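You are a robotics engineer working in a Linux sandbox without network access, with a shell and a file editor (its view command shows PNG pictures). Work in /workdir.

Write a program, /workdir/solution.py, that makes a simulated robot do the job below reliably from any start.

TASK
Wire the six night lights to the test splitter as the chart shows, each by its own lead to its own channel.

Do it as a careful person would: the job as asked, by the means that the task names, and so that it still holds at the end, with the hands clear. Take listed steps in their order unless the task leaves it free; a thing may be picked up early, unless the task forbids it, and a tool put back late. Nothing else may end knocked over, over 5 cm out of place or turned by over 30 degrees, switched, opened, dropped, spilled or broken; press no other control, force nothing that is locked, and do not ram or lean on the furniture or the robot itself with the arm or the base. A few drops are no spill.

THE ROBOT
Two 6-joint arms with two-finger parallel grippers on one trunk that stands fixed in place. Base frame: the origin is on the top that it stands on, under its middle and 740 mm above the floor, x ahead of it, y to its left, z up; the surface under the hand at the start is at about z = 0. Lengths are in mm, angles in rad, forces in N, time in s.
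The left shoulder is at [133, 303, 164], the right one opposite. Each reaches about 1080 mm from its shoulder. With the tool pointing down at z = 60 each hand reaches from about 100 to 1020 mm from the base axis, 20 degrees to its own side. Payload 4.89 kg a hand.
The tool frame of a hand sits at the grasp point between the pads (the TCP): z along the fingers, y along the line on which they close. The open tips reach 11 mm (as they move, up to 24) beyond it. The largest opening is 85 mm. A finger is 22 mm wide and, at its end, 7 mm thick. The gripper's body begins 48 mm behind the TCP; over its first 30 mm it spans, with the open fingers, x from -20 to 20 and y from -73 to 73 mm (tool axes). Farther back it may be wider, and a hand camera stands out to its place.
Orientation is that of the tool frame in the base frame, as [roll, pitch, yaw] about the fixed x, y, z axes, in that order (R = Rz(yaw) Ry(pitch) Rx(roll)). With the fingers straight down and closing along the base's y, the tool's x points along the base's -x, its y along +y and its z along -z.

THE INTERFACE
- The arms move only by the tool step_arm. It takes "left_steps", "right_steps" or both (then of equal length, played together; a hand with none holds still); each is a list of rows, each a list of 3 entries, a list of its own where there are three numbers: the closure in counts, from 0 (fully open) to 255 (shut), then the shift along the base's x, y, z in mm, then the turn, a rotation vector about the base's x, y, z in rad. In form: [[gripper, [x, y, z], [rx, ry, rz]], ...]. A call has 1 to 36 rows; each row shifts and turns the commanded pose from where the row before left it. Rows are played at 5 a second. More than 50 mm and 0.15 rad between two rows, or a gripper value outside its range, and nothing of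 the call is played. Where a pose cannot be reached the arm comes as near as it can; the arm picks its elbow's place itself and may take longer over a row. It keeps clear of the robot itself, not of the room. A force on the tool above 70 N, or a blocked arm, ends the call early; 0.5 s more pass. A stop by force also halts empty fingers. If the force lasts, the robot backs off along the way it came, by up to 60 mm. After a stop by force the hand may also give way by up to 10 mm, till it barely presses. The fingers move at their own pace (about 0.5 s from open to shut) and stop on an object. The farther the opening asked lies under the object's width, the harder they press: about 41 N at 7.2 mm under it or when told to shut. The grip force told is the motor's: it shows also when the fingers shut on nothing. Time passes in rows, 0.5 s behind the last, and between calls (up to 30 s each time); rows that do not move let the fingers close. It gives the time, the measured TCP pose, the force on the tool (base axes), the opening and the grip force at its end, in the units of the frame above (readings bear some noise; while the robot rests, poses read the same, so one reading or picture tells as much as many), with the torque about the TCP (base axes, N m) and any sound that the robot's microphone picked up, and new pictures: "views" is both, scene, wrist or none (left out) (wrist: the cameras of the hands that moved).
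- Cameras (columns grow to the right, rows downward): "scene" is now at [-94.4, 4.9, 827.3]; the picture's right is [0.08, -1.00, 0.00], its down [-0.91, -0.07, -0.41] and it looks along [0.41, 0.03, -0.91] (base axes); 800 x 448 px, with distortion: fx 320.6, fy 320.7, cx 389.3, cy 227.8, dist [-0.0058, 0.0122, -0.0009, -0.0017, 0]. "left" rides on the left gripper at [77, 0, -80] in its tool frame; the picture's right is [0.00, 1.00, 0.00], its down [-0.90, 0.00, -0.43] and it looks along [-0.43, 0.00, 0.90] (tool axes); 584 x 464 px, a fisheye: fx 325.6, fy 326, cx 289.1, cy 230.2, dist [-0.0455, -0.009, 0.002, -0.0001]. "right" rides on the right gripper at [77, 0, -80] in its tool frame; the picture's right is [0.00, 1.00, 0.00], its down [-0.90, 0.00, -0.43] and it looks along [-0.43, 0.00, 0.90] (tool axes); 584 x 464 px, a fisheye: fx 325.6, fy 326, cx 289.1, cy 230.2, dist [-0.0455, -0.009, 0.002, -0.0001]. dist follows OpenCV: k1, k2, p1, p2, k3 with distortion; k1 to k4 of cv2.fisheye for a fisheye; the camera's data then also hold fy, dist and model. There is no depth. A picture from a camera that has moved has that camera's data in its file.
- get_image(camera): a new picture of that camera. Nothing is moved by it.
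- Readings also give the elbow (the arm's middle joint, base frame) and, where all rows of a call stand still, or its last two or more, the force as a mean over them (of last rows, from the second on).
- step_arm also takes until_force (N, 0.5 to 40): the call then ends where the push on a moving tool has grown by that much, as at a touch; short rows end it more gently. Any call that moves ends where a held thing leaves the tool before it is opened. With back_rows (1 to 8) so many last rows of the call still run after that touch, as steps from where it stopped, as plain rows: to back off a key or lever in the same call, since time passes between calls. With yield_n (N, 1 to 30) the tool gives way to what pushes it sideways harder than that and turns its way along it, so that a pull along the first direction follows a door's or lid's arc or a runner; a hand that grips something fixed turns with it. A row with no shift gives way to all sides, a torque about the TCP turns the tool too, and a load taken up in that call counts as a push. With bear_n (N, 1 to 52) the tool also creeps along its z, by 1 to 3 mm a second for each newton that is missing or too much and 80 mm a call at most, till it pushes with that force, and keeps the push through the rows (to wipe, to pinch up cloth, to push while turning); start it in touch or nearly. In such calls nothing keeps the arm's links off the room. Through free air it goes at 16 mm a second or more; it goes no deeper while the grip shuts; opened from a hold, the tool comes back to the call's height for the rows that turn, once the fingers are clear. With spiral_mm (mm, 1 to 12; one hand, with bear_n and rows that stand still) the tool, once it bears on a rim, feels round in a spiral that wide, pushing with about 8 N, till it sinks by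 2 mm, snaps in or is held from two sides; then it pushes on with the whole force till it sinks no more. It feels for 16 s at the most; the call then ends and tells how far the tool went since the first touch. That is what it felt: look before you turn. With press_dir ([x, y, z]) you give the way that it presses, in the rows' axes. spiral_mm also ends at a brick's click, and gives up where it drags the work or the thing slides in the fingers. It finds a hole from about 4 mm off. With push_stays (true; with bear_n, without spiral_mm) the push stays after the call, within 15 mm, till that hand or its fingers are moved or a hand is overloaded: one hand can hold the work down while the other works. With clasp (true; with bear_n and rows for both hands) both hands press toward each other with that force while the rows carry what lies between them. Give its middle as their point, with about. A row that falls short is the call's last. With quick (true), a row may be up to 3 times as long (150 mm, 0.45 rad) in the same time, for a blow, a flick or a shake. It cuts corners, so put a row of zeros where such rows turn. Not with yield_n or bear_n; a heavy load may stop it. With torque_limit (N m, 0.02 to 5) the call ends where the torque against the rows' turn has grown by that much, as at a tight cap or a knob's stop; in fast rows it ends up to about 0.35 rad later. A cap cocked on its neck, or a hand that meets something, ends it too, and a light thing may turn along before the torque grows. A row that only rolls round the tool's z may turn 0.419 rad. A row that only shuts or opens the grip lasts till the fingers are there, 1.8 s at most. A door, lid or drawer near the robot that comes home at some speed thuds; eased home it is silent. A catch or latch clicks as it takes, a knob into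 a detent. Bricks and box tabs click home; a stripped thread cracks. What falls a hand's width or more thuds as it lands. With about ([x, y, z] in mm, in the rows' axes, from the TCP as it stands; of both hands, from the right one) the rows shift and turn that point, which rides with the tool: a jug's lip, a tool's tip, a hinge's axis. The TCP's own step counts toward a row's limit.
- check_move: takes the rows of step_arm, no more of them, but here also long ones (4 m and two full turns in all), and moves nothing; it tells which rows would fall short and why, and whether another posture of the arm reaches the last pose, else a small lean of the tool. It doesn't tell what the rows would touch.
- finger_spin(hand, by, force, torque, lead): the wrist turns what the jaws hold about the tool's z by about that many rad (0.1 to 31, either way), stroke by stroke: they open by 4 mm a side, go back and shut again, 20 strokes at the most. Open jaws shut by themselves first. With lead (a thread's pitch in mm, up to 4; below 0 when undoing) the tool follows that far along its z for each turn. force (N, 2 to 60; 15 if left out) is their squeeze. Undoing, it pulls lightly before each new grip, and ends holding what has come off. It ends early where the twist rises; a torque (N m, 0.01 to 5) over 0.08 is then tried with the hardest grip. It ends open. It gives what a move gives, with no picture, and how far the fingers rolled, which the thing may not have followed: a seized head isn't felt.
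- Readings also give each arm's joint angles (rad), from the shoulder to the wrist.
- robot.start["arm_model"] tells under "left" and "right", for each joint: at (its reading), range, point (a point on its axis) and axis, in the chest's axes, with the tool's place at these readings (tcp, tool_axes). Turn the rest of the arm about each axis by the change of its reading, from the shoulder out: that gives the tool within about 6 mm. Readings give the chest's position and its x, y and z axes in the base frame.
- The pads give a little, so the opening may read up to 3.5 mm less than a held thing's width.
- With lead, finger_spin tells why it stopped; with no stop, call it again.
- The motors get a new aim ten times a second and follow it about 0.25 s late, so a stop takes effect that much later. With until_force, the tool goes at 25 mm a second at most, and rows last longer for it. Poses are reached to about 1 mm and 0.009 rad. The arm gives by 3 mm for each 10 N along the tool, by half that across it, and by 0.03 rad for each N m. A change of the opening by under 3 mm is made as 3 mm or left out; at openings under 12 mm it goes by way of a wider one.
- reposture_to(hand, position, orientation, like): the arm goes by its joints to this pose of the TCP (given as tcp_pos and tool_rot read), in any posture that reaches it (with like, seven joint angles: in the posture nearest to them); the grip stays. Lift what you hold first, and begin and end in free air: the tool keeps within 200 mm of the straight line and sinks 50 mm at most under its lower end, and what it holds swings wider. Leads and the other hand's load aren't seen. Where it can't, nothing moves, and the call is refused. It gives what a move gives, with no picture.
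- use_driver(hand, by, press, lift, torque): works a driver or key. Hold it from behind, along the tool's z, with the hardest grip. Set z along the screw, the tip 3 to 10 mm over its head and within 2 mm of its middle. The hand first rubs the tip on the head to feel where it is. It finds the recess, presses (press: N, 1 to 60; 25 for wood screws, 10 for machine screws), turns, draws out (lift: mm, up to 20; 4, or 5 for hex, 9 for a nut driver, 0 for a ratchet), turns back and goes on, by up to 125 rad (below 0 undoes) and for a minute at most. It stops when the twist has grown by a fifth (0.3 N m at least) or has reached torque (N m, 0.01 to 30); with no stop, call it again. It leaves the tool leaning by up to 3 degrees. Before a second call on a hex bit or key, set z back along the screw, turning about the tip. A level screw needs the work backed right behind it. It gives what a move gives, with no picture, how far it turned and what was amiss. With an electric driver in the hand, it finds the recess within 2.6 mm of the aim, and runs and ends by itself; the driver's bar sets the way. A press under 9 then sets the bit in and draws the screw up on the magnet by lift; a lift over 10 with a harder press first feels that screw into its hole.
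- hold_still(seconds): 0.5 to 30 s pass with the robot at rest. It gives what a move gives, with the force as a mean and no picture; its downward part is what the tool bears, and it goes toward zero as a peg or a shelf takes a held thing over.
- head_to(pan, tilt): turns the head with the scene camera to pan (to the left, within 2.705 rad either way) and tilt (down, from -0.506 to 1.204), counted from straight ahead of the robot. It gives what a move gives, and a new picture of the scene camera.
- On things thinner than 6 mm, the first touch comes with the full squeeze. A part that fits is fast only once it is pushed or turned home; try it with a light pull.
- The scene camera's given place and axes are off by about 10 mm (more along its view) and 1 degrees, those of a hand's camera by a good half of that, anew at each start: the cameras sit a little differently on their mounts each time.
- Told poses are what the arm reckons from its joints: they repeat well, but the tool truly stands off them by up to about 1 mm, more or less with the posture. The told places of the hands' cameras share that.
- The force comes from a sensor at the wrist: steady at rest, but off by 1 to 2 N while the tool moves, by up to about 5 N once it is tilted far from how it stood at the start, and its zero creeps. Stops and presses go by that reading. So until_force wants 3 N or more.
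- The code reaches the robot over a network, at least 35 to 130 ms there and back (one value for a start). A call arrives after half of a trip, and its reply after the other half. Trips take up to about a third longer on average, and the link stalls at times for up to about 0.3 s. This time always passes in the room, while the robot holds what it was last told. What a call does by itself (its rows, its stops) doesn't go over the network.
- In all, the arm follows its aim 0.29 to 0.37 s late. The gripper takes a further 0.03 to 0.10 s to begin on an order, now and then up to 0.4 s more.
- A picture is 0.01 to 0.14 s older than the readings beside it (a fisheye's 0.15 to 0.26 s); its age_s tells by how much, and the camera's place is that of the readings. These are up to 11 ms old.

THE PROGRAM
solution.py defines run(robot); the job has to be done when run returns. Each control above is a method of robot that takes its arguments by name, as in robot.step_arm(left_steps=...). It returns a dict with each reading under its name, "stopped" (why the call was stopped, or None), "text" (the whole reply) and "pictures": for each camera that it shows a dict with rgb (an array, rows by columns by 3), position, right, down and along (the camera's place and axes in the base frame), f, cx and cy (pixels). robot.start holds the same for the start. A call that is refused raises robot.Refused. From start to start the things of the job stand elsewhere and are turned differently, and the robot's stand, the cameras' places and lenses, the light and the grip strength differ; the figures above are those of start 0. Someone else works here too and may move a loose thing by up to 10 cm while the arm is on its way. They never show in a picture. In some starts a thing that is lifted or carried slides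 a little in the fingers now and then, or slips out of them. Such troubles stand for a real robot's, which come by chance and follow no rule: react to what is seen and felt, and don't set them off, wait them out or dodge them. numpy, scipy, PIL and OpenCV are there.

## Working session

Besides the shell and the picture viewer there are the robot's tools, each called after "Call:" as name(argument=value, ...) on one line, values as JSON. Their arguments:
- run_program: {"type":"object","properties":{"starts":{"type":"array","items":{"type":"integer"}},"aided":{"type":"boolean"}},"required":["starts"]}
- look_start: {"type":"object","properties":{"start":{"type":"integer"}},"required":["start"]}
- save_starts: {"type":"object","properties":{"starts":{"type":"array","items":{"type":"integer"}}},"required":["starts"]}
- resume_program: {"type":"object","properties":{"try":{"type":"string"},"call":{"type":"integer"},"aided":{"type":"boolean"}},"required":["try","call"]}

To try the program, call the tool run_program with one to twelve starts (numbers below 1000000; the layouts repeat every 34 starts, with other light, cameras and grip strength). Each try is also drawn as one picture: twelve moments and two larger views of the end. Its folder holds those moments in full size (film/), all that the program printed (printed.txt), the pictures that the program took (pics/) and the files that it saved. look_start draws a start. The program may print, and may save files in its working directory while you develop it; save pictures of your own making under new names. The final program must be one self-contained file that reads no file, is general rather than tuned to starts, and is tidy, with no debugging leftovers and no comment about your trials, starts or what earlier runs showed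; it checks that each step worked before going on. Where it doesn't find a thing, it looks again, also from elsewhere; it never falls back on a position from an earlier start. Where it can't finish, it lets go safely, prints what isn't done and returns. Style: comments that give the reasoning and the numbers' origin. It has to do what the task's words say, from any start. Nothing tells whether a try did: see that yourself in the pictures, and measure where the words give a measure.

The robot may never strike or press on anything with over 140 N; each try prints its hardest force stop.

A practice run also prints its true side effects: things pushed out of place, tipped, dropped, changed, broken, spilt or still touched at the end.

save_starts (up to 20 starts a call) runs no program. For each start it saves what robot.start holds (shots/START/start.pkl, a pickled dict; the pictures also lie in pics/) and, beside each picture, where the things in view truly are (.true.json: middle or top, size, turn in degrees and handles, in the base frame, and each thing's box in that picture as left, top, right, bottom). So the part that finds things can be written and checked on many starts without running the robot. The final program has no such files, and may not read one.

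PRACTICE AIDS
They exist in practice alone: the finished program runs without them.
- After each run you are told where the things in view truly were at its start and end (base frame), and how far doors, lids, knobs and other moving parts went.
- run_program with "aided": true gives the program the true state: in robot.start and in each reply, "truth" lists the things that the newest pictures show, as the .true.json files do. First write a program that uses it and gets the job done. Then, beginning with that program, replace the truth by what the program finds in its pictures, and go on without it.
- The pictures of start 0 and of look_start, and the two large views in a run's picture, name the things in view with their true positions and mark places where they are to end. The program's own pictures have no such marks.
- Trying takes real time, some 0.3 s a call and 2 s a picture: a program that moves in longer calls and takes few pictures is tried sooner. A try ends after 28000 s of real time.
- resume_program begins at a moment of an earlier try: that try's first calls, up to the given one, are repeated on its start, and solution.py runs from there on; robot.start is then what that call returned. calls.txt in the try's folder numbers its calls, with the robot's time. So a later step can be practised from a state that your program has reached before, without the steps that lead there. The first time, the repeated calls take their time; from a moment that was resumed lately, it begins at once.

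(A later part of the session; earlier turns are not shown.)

```bash
cd /workdir; cat src/a_head.py src/p_job.py
```

```text
"""Wire six night lights to the test splitter as the chart shows.

The head camera finds the rail with the splitter and reads the chart.  Then, lead by lead, a hand
takes one plug, lifts the lead clear of the heap, lays it out again so that the other plug lands
in the open, and pushes the held plug in till it snaps.  The other plug follows.  Where no plug
can go straight to its socket, the lead is first moved by a plug or by its cord.  At the end all
twelve sockets are looked at once more.

Lengths are in mm, forces in N and angles in rad, in the base frame unless said otherwise.
The sizes of the rail, the plugs and the fingers were measured in hand-camera pictures.
"""
import collections
import functools
import itertools

import cv2
import numpy as np
from scipy import ndimage
from scipy.optimize import least_squares, linear_sum_assignment
from scipy.spatial.transform import Rotation

# The rail, in its own frame: u runs to the left from the splitter's middle and d from the
# sockets' common front face toward the robot.
PORT_U = 31.0 * (2.5 - np.arange(6))             # channels 1 to 6
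LIGHT_U = np.array([338.0, 245.0, 152.0, -152.0, -245.0, -338.0])
SOCKET_U, SOCKET_Z = np.concatenate([PORT_U, LIGHT_U]), 33.0
RAIL_HALF, RAIL_TOP = 382.0, 57.0                # the splitter is the rail's highest block
FIGURE_D, FIGURE_TOP = -36.0, 130.0              # the lights' flat figures stand behind the face

# A plug, along its axis from the middle of its body.
BODY_HALF, TIP_END, SLEEVE_END = 13.5, 22.5, -23.5
PLUG_WIDTH = {"flat": 17.0, "round": 12.0}
PLUG_HEIGHT = {"flat": 11.0, "round": 12.0}
SLEEVE_WIDTH, CORD_RADIUS, CORD_LENGTH = 8.0, 2.0, 385.0

# The fingers.  Nearly shut, their tips reach farthest beyond the TCP.
FINGER_HALF, FINGER_THICK, FINGER_REACH, FULL_OPENING = 11.0, 7.0, 23.7, 85.0
EMPTY, MORE_THAN_CORD = 1.2, 5.0                 # they read under 1 mm on nothing, 3 on a cord, 6 on a sleeve

UP = np.array([0.0, 0.0, 1.0])


def heading(yaw):
    return np.array([np.cos(yaw), np.sin(yaw), 0.0])


def beside(yaw):
    return np.array([-np.sin(yaw), np.cos(yaw), 0.0])


def wrap(angle):
    return (angle + np.pi) % (2 * np.pi) - np.pi


def norm(vectors):
    return np.linalg.norm(vectors, axis=-1)


def sample(image, pixels):
    """Bilinear values of a float image at an array of (column, row) pairs."""
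    pixels = np.asarray(pixels, np.float32)
    flat = pixels.reshape(-1, 2)
    grid = np.resize(flat, (len(flat) // 1024 + 1, 1024, 2))     # remap wants sides under 32767
    values = cv2.remap(image, grid[..., 0], grid[..., 1], cv2.INTER_LINEAR)
    return values.reshape(-1, *image.shape[2:])[:len(flat)].reshape(pixels.shape[:-1] + image.shape[2:])


class View:
    """A picture with its camera; mount is the correction (shift, turn) in the camera's axes."""

    def __init__(self, picture, mount=np.zeros(6)):
        self.picture = picture
        self.rgb = np.asarray(picture["rgb"], np.float32)
        told = np.column_stack([picture[key] for key in ("right", "down", "along")])
        self.position = np.asarray(picture["position"], float) + told @ mount[:3]
        self.axes = told @ Rotation.from_rotvec(mount[3:]).as_matrix()
        self.focus = np.array([picture["f"], picture.get("fy", picture["f"])])
        self.centre = np.array([picture["cx"], picture["cy"]])
        self.dist = np.asarray(picture.get("dist", np.zeros(5)), float)
        self.fisheye = picture.get("model") == "fisheye"

    def project(self, points):
        x, y, z = np.moveaxis((np.asarray(points, float) - self.position) @ self.axes, -1, 0)
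        k = self.dist
        if self.fisheye:
            radius = np.maximum(np.hypot(x, y), 1e-9)
            angle = np.minimum(np.arctan2(radius, z), 1.5)       # the lens formula folds back beyond
            square = angle * angle
            scale = angle * (1 + square * (k[0] + square * (k[1] + square * (k[2] + square * k[3])))) / radius
            x, y = x * scale, y * scale
        else:
            x, y = x / np.maximum(z, 1.0), y / np.maximum(z, 1.0)
            square = x * x + y * y
            scale = 1 + square * (k[0] + square * (k[1] + square * k[4]))
            x, y = (x * scale + 2 * k[2] * x * y + k[3] * (square + 2 * x * x),
                    y * scale + 2 * k[3] * x * y + k[2] * (square + 2 * y * y))
        return np.stack([x, y], -1) * self.focus + self.centre

    def colours(self, points):
        return sample(self.rgb, self.project(points))

    def slide_to_height(self, points, z):
        """Where the lines of sight through these points reach the height z."""
        rays = np.asarray(points, float) - self.position
        return self.position + rays * ((z - self.position[2]) / rays[..., 2:])


class Rail:
    """The rail's place: the middle of the splitter's front foot, and the way into the sockets."""

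    def __init__(self, x, y, yaw):
        self.origin, self.yaw, self.sightings = np.array([x, y, 0.0]), yaw, {}

    def point(self, u, d, z):
        u, d, z = (np.asarray(value, float)[..., None] for value in (u, d, z))
        return self.origin + u * beside(self.yaw) - d * heading(self.yaw) + z * UP

    def local(self, points):
        offset = np.asarray(points, float) - self.origin
        return offset @ beside(self.yaw), -offset @ heading(self.yaw)

    def moved(self, u, d, turn=0.0):
        return Rail(*self.point(u, d, 0)[:2], self.yaw + turn)

    def settle(self, sightings):
        """Fit the rail to all sockets seen so far; new ones come as {socket: (place, its likely error)}."""
        self.sightings.update(sightings)
        places, errors = map(np.array, zip(*self.sightings.values()))
        along = SOCKET_U[list(self.sightings)]
        *self.origin[:2], self.yaw = least_squares(
            lambda trial: ((Rail(*trial).point(along, 0, SOCKET_Z) - places) / errors[:, None]).ravel(),
            [*self.origin[:2], self.yaw], loss="soft_l1").x


STAGE_GAPS = (12.0, 24.0)  # from this far off, the socket shows past the held plug's tip
# Aims about a socket's middle: sideways, up, and degrees of leaning back.  The arm lands about 0.5 mm
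# off, anew each time.  A flat plug finds its way from 1 mm sideways, 1.5 mm in height and 8 degrees.
# One that lay on a cord sits high; one whose tail was raised points down, its tip 1.8 mm lower per 10 degrees.
SEARCH = ((0, 0, 0), (0, 0, 0), (0, 1.8, 10), (0, -1.8, 0), (0, 1.8, 0), (1.2, 0, 0), (-1.2, 0, 0), (0, 3.6, 20),
          (0, -3.6, 0), (0, 3.6, 0), (0, -5.4, 0))
FIRMEST = 40               # the most that until_force takes; the stop comes some 5 N later
MAX_STEPS = 80             # twelve do the job if nothing is in the way


class Job:
    def __init__(self, robot):
        self.robot = robot
        self.arms = [Arm(robot, "left"), Arm(robot, "right")]
        self.bench, self.rail, self.focus = None, None, -70.0     # focus: the u at which the work goes on
        self.presses, self.inspected = collections.Counter(), False

    def give_way_to(self, arm):
        for other in self.arms:
            if other is not arm:
                other.park()

    def look_from(self, arm, target):
        """Take this arm's open hand to a pose for a picture; None if it can't go."""
        self.give_way_to(arm)
        way = arm.way_to(target)
        if not arm.can_reach(*way):
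            return None
        arm.set_opening(FULL_OPENING)
        arm.parked = False
        arm.move(*way, look=True)
        return arm.view()

    def get_bearings(self):
        """Read the chart and find the rail with the head, then measure the rail with a hand."""
        for arm in self.arms:
            arm.park()
        chart = None
        for pan, tilt in ((0.45, 1.05), (0.0, 1.05), (0.8, 0.95), (-0.4, 1.05)):
            view = View(self.robot.head_to(pan=pan, tilt=tilt)["pictures"]["scene"])
            rough = find_rail(view)
            chart = chart or read_chart(view, rough)
            if not chart:
                continue
            # Leaning back, the hand sees the sockets past its fingertips from well before the face.
            for u, arm in itertools.product((0, -90, -180, 120), self.arms[::-1]):
                target = pose(rough.point(u, 70, 115), rough.yaw, np.radians(20))
                close = arm.may_reach(target, 10) and self.look_from(arm, target)
                self.rail = close and fit_rail(close, rough)
                if self.rail:
                    self.bench = Bench(self.arms, self.rail, chart)
                    return
        raise Setback("the rail and its chart weren't found")

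    def scan(self, arm, target):
        """Bring the mat up to date from this pose; False if the arm can't go there."""
        view = arm.may_reach(target) and self.look_from(arm, target)
        if view:
            self.bench.mat = Mat(view, self.rail, arm.finger_tips(), self.bench.mat)
        return bool(view)

    def survey(self, colours, most):
        """Look from high up, from the focus outward, till a plug of each of these leads is known."""
        stations = [(abs(u - self.focus) + 500 * arm.parked + 2 * (d - 100), arm,
                     pose(self.rail.point(u, d, 280), self.rail.yaw, np.radians(-15)))
                    for u, d in ((-200, 100), (-70, 100), (70, 100), (220, 100), (-150, 220), (150, 220))
                    for arm in self.arms]
        for _, arm, target in sorted(stations, key=lambda station: station[0]):
            if self.scan(arm, target):
                for colour in colours:
                    self.bench.update_plugs(colour)
                most -= 1
                if most == 0 or all(self.bench.plugs[colour] for colour in colours):
                    return

    def plan(self, colour, loyalty, failed):
        """The best hold on this lead that its arm really reaches, with the way on from there.

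        loyalty favours the hold that the hand is over already; failed gathers those out of reach.
        """
        bench = self.bench

        @functools.cache
        def tracks(arm, socket):
            """A lead is laid whenever its other plug is loose."""
            far = bench.far_socket(socket)
            return None if far in bench.seated else bench.tracks(arm, colour, socket_pose(self.rail, socket, 0.0), far)

        def laying(arm, socket):
            laid = tracks(arm, socket)
            return 0 if laid is None else min([track.cost - 4 for track in laid[:1]] + [15])

        def cost(hold):
            """A lead that is only moved now still has to be laid later, by either arm."""
            layers, socket = self.arms if hold.socket is None else [hold.arm], bench.socket(colour, hold.spot.kind)
            return hold.cost + min(laying(arm, socket) for arm in layers) - loyalty * hold.is_under_hand()

        for hold in sorted(bench.holds(colour), key=cost):
            if len(failed) < 60 and not any(map(hold.is_like, failed)):
                if self.find_way(hold, hold.socket is not None and tracks(hold.arm, hold.socket) or []):
                    return hold
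                failed.append(hold)
        raise Setback(f"no hold on the {colour} lead is in reach")

    def find_way(self, hold, tracks):
        """Settle the hold's way to its socket, by one of these tracks if possible, or to a free place."""
        arm, bench, spot = hold.arm, self.bench, hold.spot
        self.give_way_to(arm)
        taking = [*arm.way_to(hold.hover), hold.pose, at_height(hold.pose, CARRY_Z)]
        if not arm.can_reach(*taking):
            return False
        if hold.socket is None:
            far, ends = bench.far_socket(bench.socket(hold.colour, spot.kind)), bench.free_places(hold)[:9:2]
            choices = [([end], track) for end in ends if far not in bench.seated
                       for track in bench.tracks(arm, hold.colour, end, far)[:1]] + [([end], None) for end in ends]
        else:
            gap = STAGE_GAPS[0] + TIP_END - BODY_HALF + norm(spot.point - spot.plug.centre)
            ends = [socket_pose(self.rail, hold.socket, hold.tilt, gap) for gap in (gap, -6)]
            choices = [(ends, track) for track in tracks[:6] + [None]]
        for ends, track in choices:
            arrival = at_height(ends[0], ARRIVAL_Z)
            if track:
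                lift = [arm.within_reach(at_height(hold.pose, z)) for z in (220, 350, HANG_Z)] + track.poses(arm)[:1]
            else:                                 # a leaning hand passes its own base best upright
                middle = (arm.unwind(taking[-1]) + arm.unwind(arrival)) / 2
                lift = [arm.within_reach(middle * [1, 1, 1, 1, 0])] if hold.tilt else []
            if arm.can_reach(*taking, *lift, *(track.poses(arm)[2::2] if track else []), arrival, *ends):
                hold.lift, hold.track, hold.end = lift, track, ends[-1]
                return True
        return False

    def close_in(self, colour):
        """Someone may move a lead meanwhile, so a hold on it counts only once seen from right over it."""
        bench, failed = self.bench, []
        if not bench.plugs[colour]:
            self.survey([colour], 4)
        hold = self.plan(colour, 0, failed)
        for look in range(5):
            if hold.socket in bench.seated:
                self.look_from(hold.arm, hold.hover)
                return hold
            if not self.scan(hold.arm, hold.hover):
                break
            self.focus = self.rail.local(hold.spot.point)[0]
            bench.plugs[colour] = bench.find_plugs(colour)
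            if hold.spot.plug and not bench.plugs[colour]:
                self.survey([colour], 3)
            hold = self.plan(colour, 2 + 4 * look, failed)
            if hold.is_under_hand():
                return hold
        raise Setback(f"no hold on the {colour} lead was confirmed")

    def advance(self, hold):
        """One step on a lead: put a plug in, or lay the lead where that can be done."""
        arm, bench = hold.arm, self.bench
        self.take(hold)
        bench.fast.discard(hold.socket)
        if not hold.spot.plug or arm.width < SLEEVE_WIDTH + 1:
            hold.check()
        elif hold.socket not in bench.seated:
            if hold.kind_in_hand() not in (None, hold.spot.kind):
                bench.felt[hold.colour].append((hold.spot.plug.centre, hold.kind_in_hand()))
                hold.check()
            if bench.misses[hold.colour] or not hold.kind_in_hand():
                self.press_flat(hold)
        bench.forget(hold.colour)
        try:
            hold.check()                          # a plug that still sits askew is taken to a free place
            if hold.socket is not None:
                hold.note_tip()
            if hold.socket in bench.seated:
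                self.pull_out(hold)
            self.carry(hold, at_height(arm.pose(), CARRY_Z), *hold.lift)
            if hold.track:
                hold.check()
                bench.landings[hold.colour].append(hold.track.points[-1])
                self.focus = self.rail.local(hold.track.points[-1])[0]
                arm.move(*hold.track.poses(arm)[1:], step=30)
            if hold.socket is None:
                self.set_down(hold, hold.end)
            else:
                self.plug_in(hold)
        except Setback:
            if arm.is_shut() and arm.width > EMPTY and hold.socket not in bench.seated:
                self.set_down(hold)
            raise

    @staticmethod
    def take(hold):
        arm = hold.arm
        arm.set_opening(hold.spot.opening)
        # The fingers narrow on the way.  Cords may hang in the air up to the sockets' height.
        arm.move(at_height(hold.pose, CARRY_Z), at_height(hold.pose, hold.pose[2] + 26), step=20)
        arm.feel(hold.pose, 6, 5)
        if arm.point[2] > hold.pose[2] + 3.5:
            raise Setback("a finger came down on something")
        arm.work_fingers(0)

    @staticmethod
    def press_flat(hold):
        """Take a plug anew that a kinked cord may have propped up at its tail or on one side.

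        Held lightly and 6 mm too high, it turns level against the table with some 15 N, and the pads slide
        down it with 25 N.  The arm gives by 9 mm under that, and the pads have 2 mm left to the table.
        """
        arm = hold.arm
        arm.work_fingers(hold.spot.opening)
        arm.move(at_height(hold.pose, hold.pose[2] + 6))
        arm.work_fingers(hold.spot.width - 2)
        arm.press(-UP, 6 + 2 + 9, FIRMEST)
        if arm.point[2] > hold.pose[2] + 2.5:     # they have stuck, too high for a sound hold
            arm.work_fingers(hold.spot.opening)
            arm.feel(hold.pose, 6, 5)
        arm.work_fingers(0)

    def carry(self, hold, *targets):
        """Move with a lead in hand, and stop if it is caught on another."""
        try:
            hold.arm.move(*targets, step=35, until_force=self.bench.pull_limit(hold.colour))
        except Setback:
            self.bench.hooked.add(hold.colour)
            raise

    def pull_out(self, hold):
        arm, pops = hold.arm, hold.arm.heard["pop"]
        arm.move(arm.shifted(-20 * heading(self.rail.yaw)), step=5)
        if arm.width < MORE_THAN_CORD:
            raise Setback("the fingers slid off a seated plug")
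        self.bench.note_empty(hold.socket)
        arm.heard["pop"] = pops

    def set_down(self, hold, target=None):
        """Lay the held end at the target or a free place; if the cord holds the hand back, where it came from."""
        arm = hold.arm
        if target is None:
            target = (self.bench.free_places(hold) or [hold.origin])[0]
        try:
            self.carry(hold, at_height(arm.pose(), max(arm.point[2], ARRIVAL_Z)), at_height(target, ARRIVAL_Z))
        except Setback:
            target = hold.origin
            arm.move(at_height(target, min(arm.point[2], ARRIVAL_Z)), step=20)
        arm.move(at_height(target, target[2] + 20), step=35)
        arm.feel(target, 5, 5)
        self.let_go(arm)

    @staticmethod
    def let_go(arm):
        """Open by 2.5 mm a side, which the next plug in the splitter leaves room for, and rise."""
        if arm.is_shut():
            arm.work_fingers(max(arm.width + 5.5, 14))
        arm.rise(HOVER_Z)

    def sight_socket(self, hold):
        """Bring the held plug before its socket and tell where the mouth is, as seen from there."""
        arm, rail = hold.arm, self.rail
        mouth = rail.point(SOCKET_U[hold.socket], 0, SOCKET_Z)
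        stages = [hold.tip_at(mouth - gap * heading(rail.yaw), rail.yaw) for gap in STAGE_GAPS]
        # Coming straight down close to the face, the fingers stay inside the neighbours' cords.
        self.carry(hold, at_height(stages[0], ARRIVAL_Z))
        hold.check()
        for stage, gap in zip(stages, STAGE_GAPS):
            if arm.feel(stage, 8, 5, look=True) and arm.point[2] > stage[2] + 3:
                raise Setback("something lies before the socket")
            seen = find_socket(arm.view(), rail, hold.socket, gap / 2)
            if seen is not None:
                rail.settle({hold.socket: (seen, 0.1)})
                return seen
        return mouth

    def plug_in(self, hold):
        """Push the held plug in till it snaps, and let go.  If it won't go in, the hand ends clear of the socket."""
        arm, mouth = hold.arm, self.sight_socket(hold)
        yaw, ahead, snaps = self.rail.yaw, heading(self.rail.yaw), arm.heard["snap"]

        def depth():
            return (arm.point + arm.axes.apply(hold.tip) - mouth) @ ahead

        def push(force, **options):
            arm.push(yaw, max(TIP_END - BODY_HALF - depth(), 0), force, **options)
            return arm.heard["snap"] > snaps

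        def is_in_mouth():
            """The socket then keeps the tip from moving sideways."""
            before = arm.pose()
            caught = arm.feel(arm.shifted(3 * beside(yaw)), 4, 0.6)
            arm.move(before)
            return caught

        for side, up, lean in SEARCH:
            hold.check()
            aim = hold.tip_at(mouth + side * beside(yaw) + up * UP - 5 * ahead, yaw, np.radians(lean))
            if arm.feel(aim, 6, 3):               # a finger has met the next plug's shoulder: go over it
                arm.move(arm.shifted(-2 * ahead), arm.shifted(10 * UP - 2 * ahead), at_height(aim, aim[2] + 10), step=8)
                arm.feel(aim, 8, 3)
            # Giving way sideways finds the mouth, but under a hard push it would cock the plug.
            home = push(12, yield_n=2) or push(19) or depth() > 1.5 and push(27)
            started = home or depth() > 0 and is_in_mouth()
            home = home or started and push(FIRMEST)
            if home or started and depth() > 4.5:                 # one that is cocked jams at about 3 mm
                self.bench.note_plug(hold.socket, home)
                self.presses[hold.socket], self.inspected = 0, False
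                self.let_go(arm)
                return
            arm.move(arm.shifted(-max(depth() + 8, 2) * ahead), step=8)
        raise Setback(f"the {hold.colour} {hold.spot.kind} plug didn't go in")

    def press_home(self, socket):
        """Take a plug in doubt by its sleeve, which tells if it is there, and push on its shoulders."""
        bench = self.bench
        self.presses[socket] += 1
        holds = [bench.seated_hold(arm, socket, by_sleeve=True)
                 for arm in self.by_turn() if serves(arm, self.rail, socket)]
        hold = next((hold for hold in holds if self.look_from(hold.arm, hold.hover)), None)
        if hold is None:
            raise Setback("a plug in doubt is out of reach")
        arm, snaps = hold.arm, hold.arm.heard["snap"]
        self.take(hold)
        if arm.width < MORE_THAN_CORD:
            bench.note_empty(socket)
        else:
            arm.push(self.rail.yaw, TIP_END - BODY_HALF + 4, FIRMEST)
            bench.note_plug(socket, arm.heard["snap"] > snaps or socket in bench.snapped)
            if socket not in bench.fast:          # it is jammed: begin anew
                self.pull_out(hold)
                self.set_down(hold)
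                return
        arm.work_fingers(hold.spot.opening)
        self.let_go(arm)

    def by_turn(self):
        """The arms, the one at work first."""
        return sorted(self.arms, key=lambda arm: arm.parked)

    def inspect(self):
        """Look down on the sockets.  A plug that doesn't show is in doubt; after a pop that this
        doesn't explain, all are."""
        bench, missing = self.bench, set()
        for u in sorted((LIGHT_U[1], 0, LIGHT_U[4]), key=lambda u: u * np.sign(-self.focus)):
            near = {socket for socket in bench.seated if abs(SOCKET_U[socket] - u) < 100}
            station = pose(self.rail.point(u, -10, 200), self.rail.yaw, np.radians(-15))
            if near and any(self.scan(arm, station) for arm in self.by_turn()):
                missing |= {socket for socket in near if not bench.mat.filled(bench.colours[socket], socket)}
        popped = sum(arm.heard.pop("pop", 0) for arm in self.arms)
        bench.fast -= bench.seated if popped > len(missing) else missing
        self.inspected = True

    def wire(self):
        """One step on the lead whose turn it is."""
        bench, hold = self.bench, None
        self.survey(bench.unfinished(), 3)
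        colour = bench.next_lead()
        try:
            hold = self.close_in(colour)
            self.advance(hold)
        except Setback:
            bench.misses[colour].append(hold and hold.spot.point)
            raise
        if hold.socket is None:                   # moving a lead mustn't become a habit either
            bench.misses[colour].append(hold.spot.point)

    def step(self):
        """Do what is most pressing; False when nothing is left."""
        bench = self.bench
        doubtful = bench and [socket for socket in bench.seated - bench.fast if self.presses[socket] < 3]
        if not bench:
            self.get_bearings()
        elif doubtful:
            self.press_home(doubtful[0])
        elif any(arm.heard["pop"] for arm in self.arms) or not (bench.unfinished() or self.inspected):
            self.inspect()
        elif bench.unfinished():
            self.wire()
        else:
            return False
        return True

    def free_hands(self):
        for arm in self.arms:
            try:
                self.let_go(arm)
            except Setback as setback:
                print(f"The {arm.hand} hand isn't clear: {setback}.")

    def report(self):
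        if not self.bench:
            print("Not done: no lead is wired.")
            return
        left = [f"the {colour} lead's {kind} plug" for colour, sockets in self.bench.chart.items()
                for kind, socket in zip(KINDS, sockets) if socket not in self.bench.fast]
        print(f"Not done: {', '.join(left)}." if left else "All six lights are wired.")


def run(robot):
    job = Job(robot)
    for _ in range(MAX_STEPS):
        try:
            if not job.step():
                break
        except Setback as setback:
            print(f"Trying again: {setback}.")
            job.free_hands()
    job.report()
```

```bash
cd /workdir; mkdir -p old/v17; cp src/*.py old/v17/; cat tools/build.sh; cat src/z_dev.py; tools/build.sh; cat src/m_arm.py
```

```text
#!/bin/bash
cd /workdir
if [ "$1" = final ]; then cat src/[a-y]_*.py > solution.py; else cat src/[a-z]_*.py > solution.py; fi
python3 -m py_compile solution.py && (python3 -m pyflakes solution.py 2>/dev/null; wc -l solution.py); rm -rf __pycache__


# ---------------------------------------------------------------- development wrapper
import sys as _sys, time as _time, re as _re, pickle as _pickle, traceback as _tb, builtins as _bi
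_log = open('log.txt', 'w'); _T = {}; _clock = [0.0]; _n = [0]
np.set_printoptions(precision=2, suppress=True, linewidth=220)
def _L(*a): _bi.print(*a, file=_log, flush=True)
def print(*a, **k): _L('PRINT', *a); _bi.print(f'{_clock[0]:.0f}s', *a, **k)
def _fmt(x):
    if isinstance(x, Hold): return f"<{x.arm.hand} {x.colour} {x.spot.kind if x.spot.plug else 'cord-'+x.spot.kind} ->{x.socket} at {x.pose[:3].round(1)} yaw {np.degrees(x.pose[3]):.0f} tilt {np.degrees(x.pose[4]):.0f} open {x.spot.opening} shift {(x.spot.point-x.spot.plug.centre)@heading(x.spot.yaw) if x.spot.plug else 0:.1f} cost {x.cost:.1f}" + (f" land {x.track.points[-1][:2].round()} tc{x.track.cost:.1f}" if x.track else '') + '>'
    if isinstance(x, Plug):
        t = _T.get(f'{x.colour} {x.kind} plug'); e = ''
        if t:
            d = x.centre - t['centre']; y = np.radians(t['yaw'] - 90); e = f" err[{d@heading(y):.1f},{d@beside(y):.1f},{np.degrees(wrap(x.yaw-y)):.0f}] z{t['centre'][2]:.0f}"
        return f"<{x.colour} {x.kind} {x.centre[:2].round()} {np.degrees(x.yaw):.0f} s{x.score:.2f}{e}>"
    if isinstance(x, Rail): return f'Rail({x.origin[0]:.2f},{x.origin[1]:.2f},{x.yaw:.5f})'
    if isinstance(x, Arm): return x.hand
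    if isinstance(x, (Mat, View, Job, Bench)): return ''
    if isinstance(x, (list, tuple)): return '[' + ' '.join(map(_fmt, x[:6])) + ']'
    if isinstance(x, float): return f'{x:.2f}'
    return str(x).replace('\n', '')[:200]
def _wrap(owner, name, args=True):
    f = owner[name] if isinstance(owner, dict) else getattr(owner, name)
    def g(*a, **k):
        r = f(*a, **k); _L(f'   = {name}', ' '.join(map(_fmt, a)) if args else '', '->', _fmt(r)); return r
    if isinstance(owner, dict): owner[name] = g
    else: setattr(owner, name, g)
_fp = Bench.find_plugs
def _fp2(b, colour):
    r = _fp(b, colour)
    for p in r: p.colour = colour
    return r
Bench.find_plugs = _fp2
for _f in ('find_plugs', 'next_lead'): _wrap(Bench, _f, False)
_wrap(Job, 'plan', False); _wrap(Mat, 'filled'); _wrap(Job, 'press_home')
class _Cap(BaseException): pass
_CAP = 1700
for _f in ('find_rail', 'fit_rail', 'read_chart', 'find_mount'): _wrap(globals(), _f, False)
class _Spy:
    def __init__(self, robot): self._r = robot; self.start = robot.start; self.Refused = robot.Refused
    def __getattr__(self, name):
        f = getattr(self._r, name)
        def g(**k):
            fr = _sys._getframe(1); names = []; loc = {}
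            while fr and len(names) < 6:
                names.append(fr.f_code.co_name)
                for v in ('hold', 'mouth', 'tip', 'seen', 'socket'):
                    if v in fr.f_locals and v not in loc: loc[v] = fr.f_locals[v]
                fr = fr.f_back
            if _clock[0] > _CAP: raise _Cap()
            if _MODE == 'weak' and 'push' in names and 'plug_in' in names and k.get('until_force', 0) > 8 and _n[0] < 130: k['until_force'] = 8
            if name == 'step_arm' and 'work_fingers' in names and 'take' in names: k['views'] = 'wrist'
            r = f(**k); _n[0] += 1; _clock[0] = r.get('clock', _clock[0])
            for t in r.get('truth') or []: _T[t['name']] = t
            who = '<'.join(n for n in names if n not in ('play', 'g', 'step', 'wire', 'run', '_run', 'advance', '<genexpr>', '<module>', '_run_code', '_run_module_as_main'))
            if name == 'check_move':
                if 'fall short' in r['text']: _L(f'#{_n[0]} check', who, _re.search(r'\(row.*?;', r['text'] + '(row ?;').group(0))
                return r
            h = 'left' if 'left_steps' in k else 'right'
            p = np.array(r[h + '_tcp_pos']); R = Rotation.from_euler('xyz', r[h + '_tool_rot'])
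            s = f"#{_n[0]} {_clock[0]:.1f}s {who} {h[0]} {p} F{np.array(r[h+'_ft_force'])} w{r[h+'_width']}"
            if 'until_force' in k: s += f" uf{k['until_force']}"
            if r.get('stopped'): s += ' STOP' + ('' if 'as much as was asked' in r['stopped'] else ' !!' + r['stopped'])
            if 'out of reach' in r['text']: s += ' !!REACH ' + _re.search('out of reach.*', r['text']).group(0)[40:]
            if r.get('heard'): s += f" HEARD {r['heard']}"
            if 'mouth' in loc and loc.get('hold') and loc['hold'].tip is not None and norm(p - loc['mouth']) < 80:
                s += f" tip{p + R.apply(loc['hold'].tip) - loc['mouth']} rot{np.degrees((R * tool_axes(0, loc['hold'].tilt).inv()).as_rotvec()).round(1)}"
            if r.get('pictures'):
                s += ' PIC'
                if loc.get('hold') and loc['hold'].spot.plug and r[h + '_width'] < 30:
                    pl = loc['hold']; t = next((t for t in r.get('truth') or [] if t['name'] == f'{pl.colour} {pl.spot.kind} plug'), None)
                    if t: s += f" inhand{R.inv().apply(t['centre'] - p).round(1)} tilt{t['tilt']}"
            _L(s); return r
        return g
_fs = find_socket
def find_socket(view, rail, socket, reach):
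    r = _fs(view, rail, socket, reach)
    if reach > 4:
        st = np.arange(-reach, reach, FACE_STEP)
        _L('   = find_socket', socket, None if r is None else (r - rail.point(SOCKET_U[socket], 0, SOCKET_Z))[:2], round(float(face_match(view, rail, SOCKET_U[socket] + st, SOCKET_Z + st, socket < 6).max()), 2), _fmt(rail))
    return r
_run = run
_MODES = {}; _MODE = None
_step = Job.step; _done = []
def _devstep(job):
    b = job.bench
    if _MODE == 'yank' and b and len(b.fast) == 4 and not _done:
        _done.append(1); s = min(b.fast); arm = next(a for a in job.by_turn() if serves(a, job.rail, s))
        h = b.seated_hold(arm, s); job.look_from(arm, h.hover); job.take(h); arm.move(arm.shifted(-40 * heading(job.rail.yaw)), step=5); job.let_go(arm); print('yanked', s)
    return _step(job)
Job.step = _devstep
def run(robot):
    global _MODE, _CAP
    _MODE = _MODES.get(robot.start['right_tcp_pos'][0]); pass
    try: _run(_Spy(robot))
    except _Cap: print('CAP')
    except Exception: _L(_tb.format_exc()); raise
1597 solution.py
ROW_SHIFT, ROW_TURN, MAX_ROWS = 48.0, 0.14, 36   # just under what one call of step_arm takes
SETTLE_ROWS = 2           # a hand picture is 0.2 s old, and the arm 0.3 s late
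# From the arm model: the wrist is 242 mm behind the TCP and runs 134 mm beside the plane of two
# links that reach 817 mm together, and 100 mm beyond their end.
WRIST_BACK, WRIST_OFFSET, LINKS, WRIST_BEYOND, SHOULDER_Z = 242.0, 134.0, 817.0, 100.0, 164.0
WRIST_TURN = np.radians(173)                     # either way; the last joint ends at 175 degrees
GIVE = 0.45               # mm that hand and plug give way, at most, for each newton of a level push
# From check_move, by the TCP's height: the least radius about its own base at which the wrist clears
# the shoulder, and about the other arm's base when that is parked.  Also the place of the trunk's post.
INNER_REACH, OTHER_ARM = ((25, 100, 300, 400), (260, 215, 200, 150)), ((110, 300), (120, 195))
KEEP_OFF_BASE, TRUNK = 290.0, np.array([-90.0, 0.0, 0.0])
PARK_RADIUS, PARK_Z = 450.0, 380.0               # the fingers then pass over the 300 mm high charts
PARK_AZIMUTH = {"left": np.radians(140), "right": np.radians(-30)}   # on the right, a wall may be near


class Setback(Exception):
    """A step didn't go as planned."""


def tool_axes(yaw, tilt):
    """Fingers down and the camera behind a plug that points along yaw; tilt leans the hand back."""
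    return Rotation.from_euler("yz", [np.pi - tilt, yaw])


def pose(point, yaw, tilt=0.0):
    return np.array([*point, yaw, tilt])


def at_height(target, z):
    return pose([*target[:2], z], *target[3:])


class Arm:
    def __init__(self, robot, hand):
        self.robot, self.hand = robot, hand
        self.base = np.array([*robot.start["arm_model"][hand]["point"][0][:2], 0.0])
        self.grip, self.parked, self.heard = 0, False, collections.Counter()
        self.mount, self.mount_fit, self.finger_pictures = np.zeros(6), 0.0, [robot.start["pictures"][hand]]
        self.read(robot.start)

    def read(self, reply):
        self.reply = reply
        self.point = np.array(reply[self.hand + "_tcp_pos"], float)
        self.axes = Rotation.from_euler("xyz", reply[self.hand + "_tool_rot"])
        self.force = np.array(reply[self.hand + "_ft_force"], float)
        self.width = reply[self.hand + "_width"]
        self.heard.update({sound: str(reply.get("heard")).count(sound) for sound in ("snap", "pop")})

    def view(self):
        """The last picture.  Those with open fingers also serve to find the camera's seat."""
        picture = self.reply["pictures"][self.hand]
        if self.mount_fit < 0.85 and self.width > FULL_OPENING - 1:
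            self.finger_pictures.append(picture)
            self.mount, self.mount_fit = find_mount(self.finger_pictures, self.point, self.axes)
        return View(picture, self.mount)

    def finger_tips(self):
        return self.point + self.axes.apply([[FINGER_HALF, side * FULL_OPENING / 2, 11] for side in (1, -1)])

    def swing(self, point):
        """The azimuth of the arm's links when the tool is at this point."""
        x, y = point[:2] - self.base[:2]
        return np.arctan2(y, x) + np.sign(self.base[1]) * np.arcsin(min(WRIST_OFFSET / np.hypot(x, y), 1))

    def unwind(self, target):
        """The same pose, with the nearest yaw that lies within the wrist's turn."""
        swing = self.swing(target)
        return pose(target[:3], swing + np.clip(wrap(target[3] - swing), -WRIST_TURN, WRIST_TURN), target[4])

    def pose(self):
        ahead = self.axes.apply([-1, 0, 0])
        return self.unwind(pose(self.point, np.arctan2(ahead[1], ahead[0]), np.arcsin(ahead[2])))

    def shifted(self, shift):
        return self.pose() + [*shift, 0, 0]

    def may_reach(self, target, margin=0.0):
        """A quick guess from the arm's build, which also holds while it is parked."""
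        wrist = target[:3] + WRIST_BACK * (np.cos(target[4]) * UP - np.sin(target[4]) * heading(target[3]))
        radius = norm(wrist[:2] - self.base[:2])
        stretch = np.hypot(np.sqrt(max(radius ** 2 - WRIST_OFFSET ** 2, 0)) - WRIST_BEYOND, wrist[2] - SHOULDER_Z)
        other_base = min(norm(point[:2] - self.base[:2] * [1, -1]) for point in (wrist, target))
        return (radius > np.interp(target[2], *INNER_REACH) + margin and stretch < LINKS - 5 - margin
                and other_base > np.interp(target[2], *OTHER_ARM) + 2 * margin
                and norm(target[:2] - TRUNK[:2]) > 140 + margin)

    def within_reach(self, target):
        """The target, drawn toward the middle of the arm's range as far as is needed."""
        outward = (target[:3] - self.base) * [1, 1, 0]
        middle = pose(self.base + outward * PARK_RADIUS / norm(outward) + target[2] * UP, *target[3:])
        return next((step for step in np.linspace(target, middle, 40) if self.may_reach(step, 5)), middle)

    def can_reach(self, *targets):
        """Ask the robot, in rows as short as one call allows."""
        for stride in range(1, 9):
            poses = self.path(targets, stride * ROW_SHIFT, stride * ROW_TURN)
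            if len(poses) <= MAX_ROWS:
                break
        try:
            return "fall short" not in self.robot.check_move(**{self.hand + "_steps": self.rows(poses)})["text"]
        except self.robot.Refused:
            return False

    def path(self, targets, step, turn=ROW_TURN):
        """Poses a row apart, on straight lines that bend only to keep off the arm's own base."""
        poses = [self.pose()]
        for target in map(self.unwind, targets):
            line = np.linspace(poses[-1], target, 200)
            outward = line[:, :2] - self.base[:2]
            radius = norm(outward)
            least = np.minimum(KEEP_OFF_BASE, np.linspace(radius[0], radius[-1], 200))
            if norm(outward[-1] - outward[0]) > ROW_SHIFT:
                line[:, :2] = self.base[:2] + outward * np.maximum(least / radius, 1)[:, None]
            change = np.diff(line, axis=0)
            cost = np.maximum(norm(change[:, :3]) / step, norm(change[:, 3:]) / turn) + 1e-9
            cost = np.concatenate([[0], np.cumsum(cost)])
            marks = np.linspace(0, cost[-1], int(cost[-1]) + 2)[1:]
            poses.extend(np.column_stack([np.interp(marks, cost, column) for column in line.T]))
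        return poses[1:]

    def rows(self, poses):
        """Rows from the measured pose.  Every move here ends unloaded, so that is the commanded one too."""
        points = np.array([self.point] + [target[:3] for target in poses])
        axes = [self.axes] + [tool_axes(*target[3:]) for target in poses]
        return [[self.grip, shift.tolist(), (after * before.inv()).as_rotvec().tolist()]
                for shift, before, after in zip(np.diff(points, axis=0), axes, axes[1:])]

    def play(self, rows, look=False, **options):
        try:
            self.read(self.robot.step_arm(**{self.hand + "_steps": rows}, views="wrist" if look else "none", **options))
        except self.robot.Refused as refusal:
            raise Setback(f"a move was refused: {refusal}") from refusal

    def move(self, *targets, step=ROW_SHIFT, look=False, **options):
        """Go through the targets in free air."""
        for way in (targets, targets[-1:]):       # an arm that has given way to a load lands off at first
            poses = self.path(way, step)
            rows = self.rows(poses + poses[-1:] * SETTLE_ROWS * look)
            for first in range(0, len(rows), MAX_ROWS):
                self.play(rows[first:first + MAX_ROWS], look and first + MAX_ROWS >= len(rows), **options)
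                if self.reply["stopped"]:
                    raise Setback(f"the {self.hand} arm was stopped: {self.reply['stopped']}")
            if norm(self.point - targets[-1][:3]) < 6:
                return
        raise Setback(f"the {self.hand} arm fell short of its aim")

    def feel(self, target, force, step, look=False, **options):
        """Go toward the target till the push has grown by force; True if it has."""
        poses = self.path([target], step)
        self.play(self.rows(poses + poses[-1:] * SETTLE_ROWS * look)[:MAX_ROWS], look, until_force=force, **options)
        return bool(self.reply["stopped"])

    def press(self, way, length, force, **options):
        """Aim length mm along the unit vector way.  A stop at the force takes the load off; else it is done here."""
        target = self.shifted(length * way)
        if not self.feel(target, force, 1.5, **options):
            self.play([[self.grip, ((self.point - target[:3]) @ way * way).tolist(), [0, 0, 0]]])

    def push(self, yaw, slack, force, **options):
        """Push along yaw, through slack mm of free way and on till the force is there."""
        self.press(heading(yaw), slack + GIVE * force + 2, force, **options)

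    def rise(self, z):
        if self.point[2] < z - 5:
            self.move(self.within_reach(at_height(self.pose(), z)), step=30)

    def set_opening(self, opening):
        """The opening that the fingers take during the next move."""
        self.grip = int(round(255 * (1 - opening / FULL_OPENING)))

    def work_fingers(self, opening):
        self.set_opening(opening)
        self.play([[self.grip, [0, 0, 0], [0, 0, 0]]] * 2)

    def is_shut(self):
        return self.grip == 255

    def around(self, azimuth):
        """Poses at parking height on a circle about the arm's base, from here to that azimuth."""
        x, y = self.point[:2] - self.base[:2]
        start = np.arctan2(y, x)
        points = [self.base + PARK_RADIUS * heading(angle) + PARK_Z * UP
                  for angle in np.linspace(start, azimuth, int(abs(azimuth - start) / 0.6) + 2)[1:]]
        return [pose(point, self.swing(point)) for point in points]

    def park(self):
        """Out of the other arm's way and the head's view."""
        if not self.parked:
            self.move(self.within_reach(pose([*self.point[:2], PARK_Z], self.pose()[3])),
                      *self.around(PARK_AZIMUTH[self.hand]))
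            self.parked = True

    def way_to(self, target):
        """The poses that lead to a target over the table, also from parking."""
        x, y = target[:2] - self.base[:2]
        return (self.around(np.arctan2(y, x))[:-1] if self.parked else []) + [target]
```

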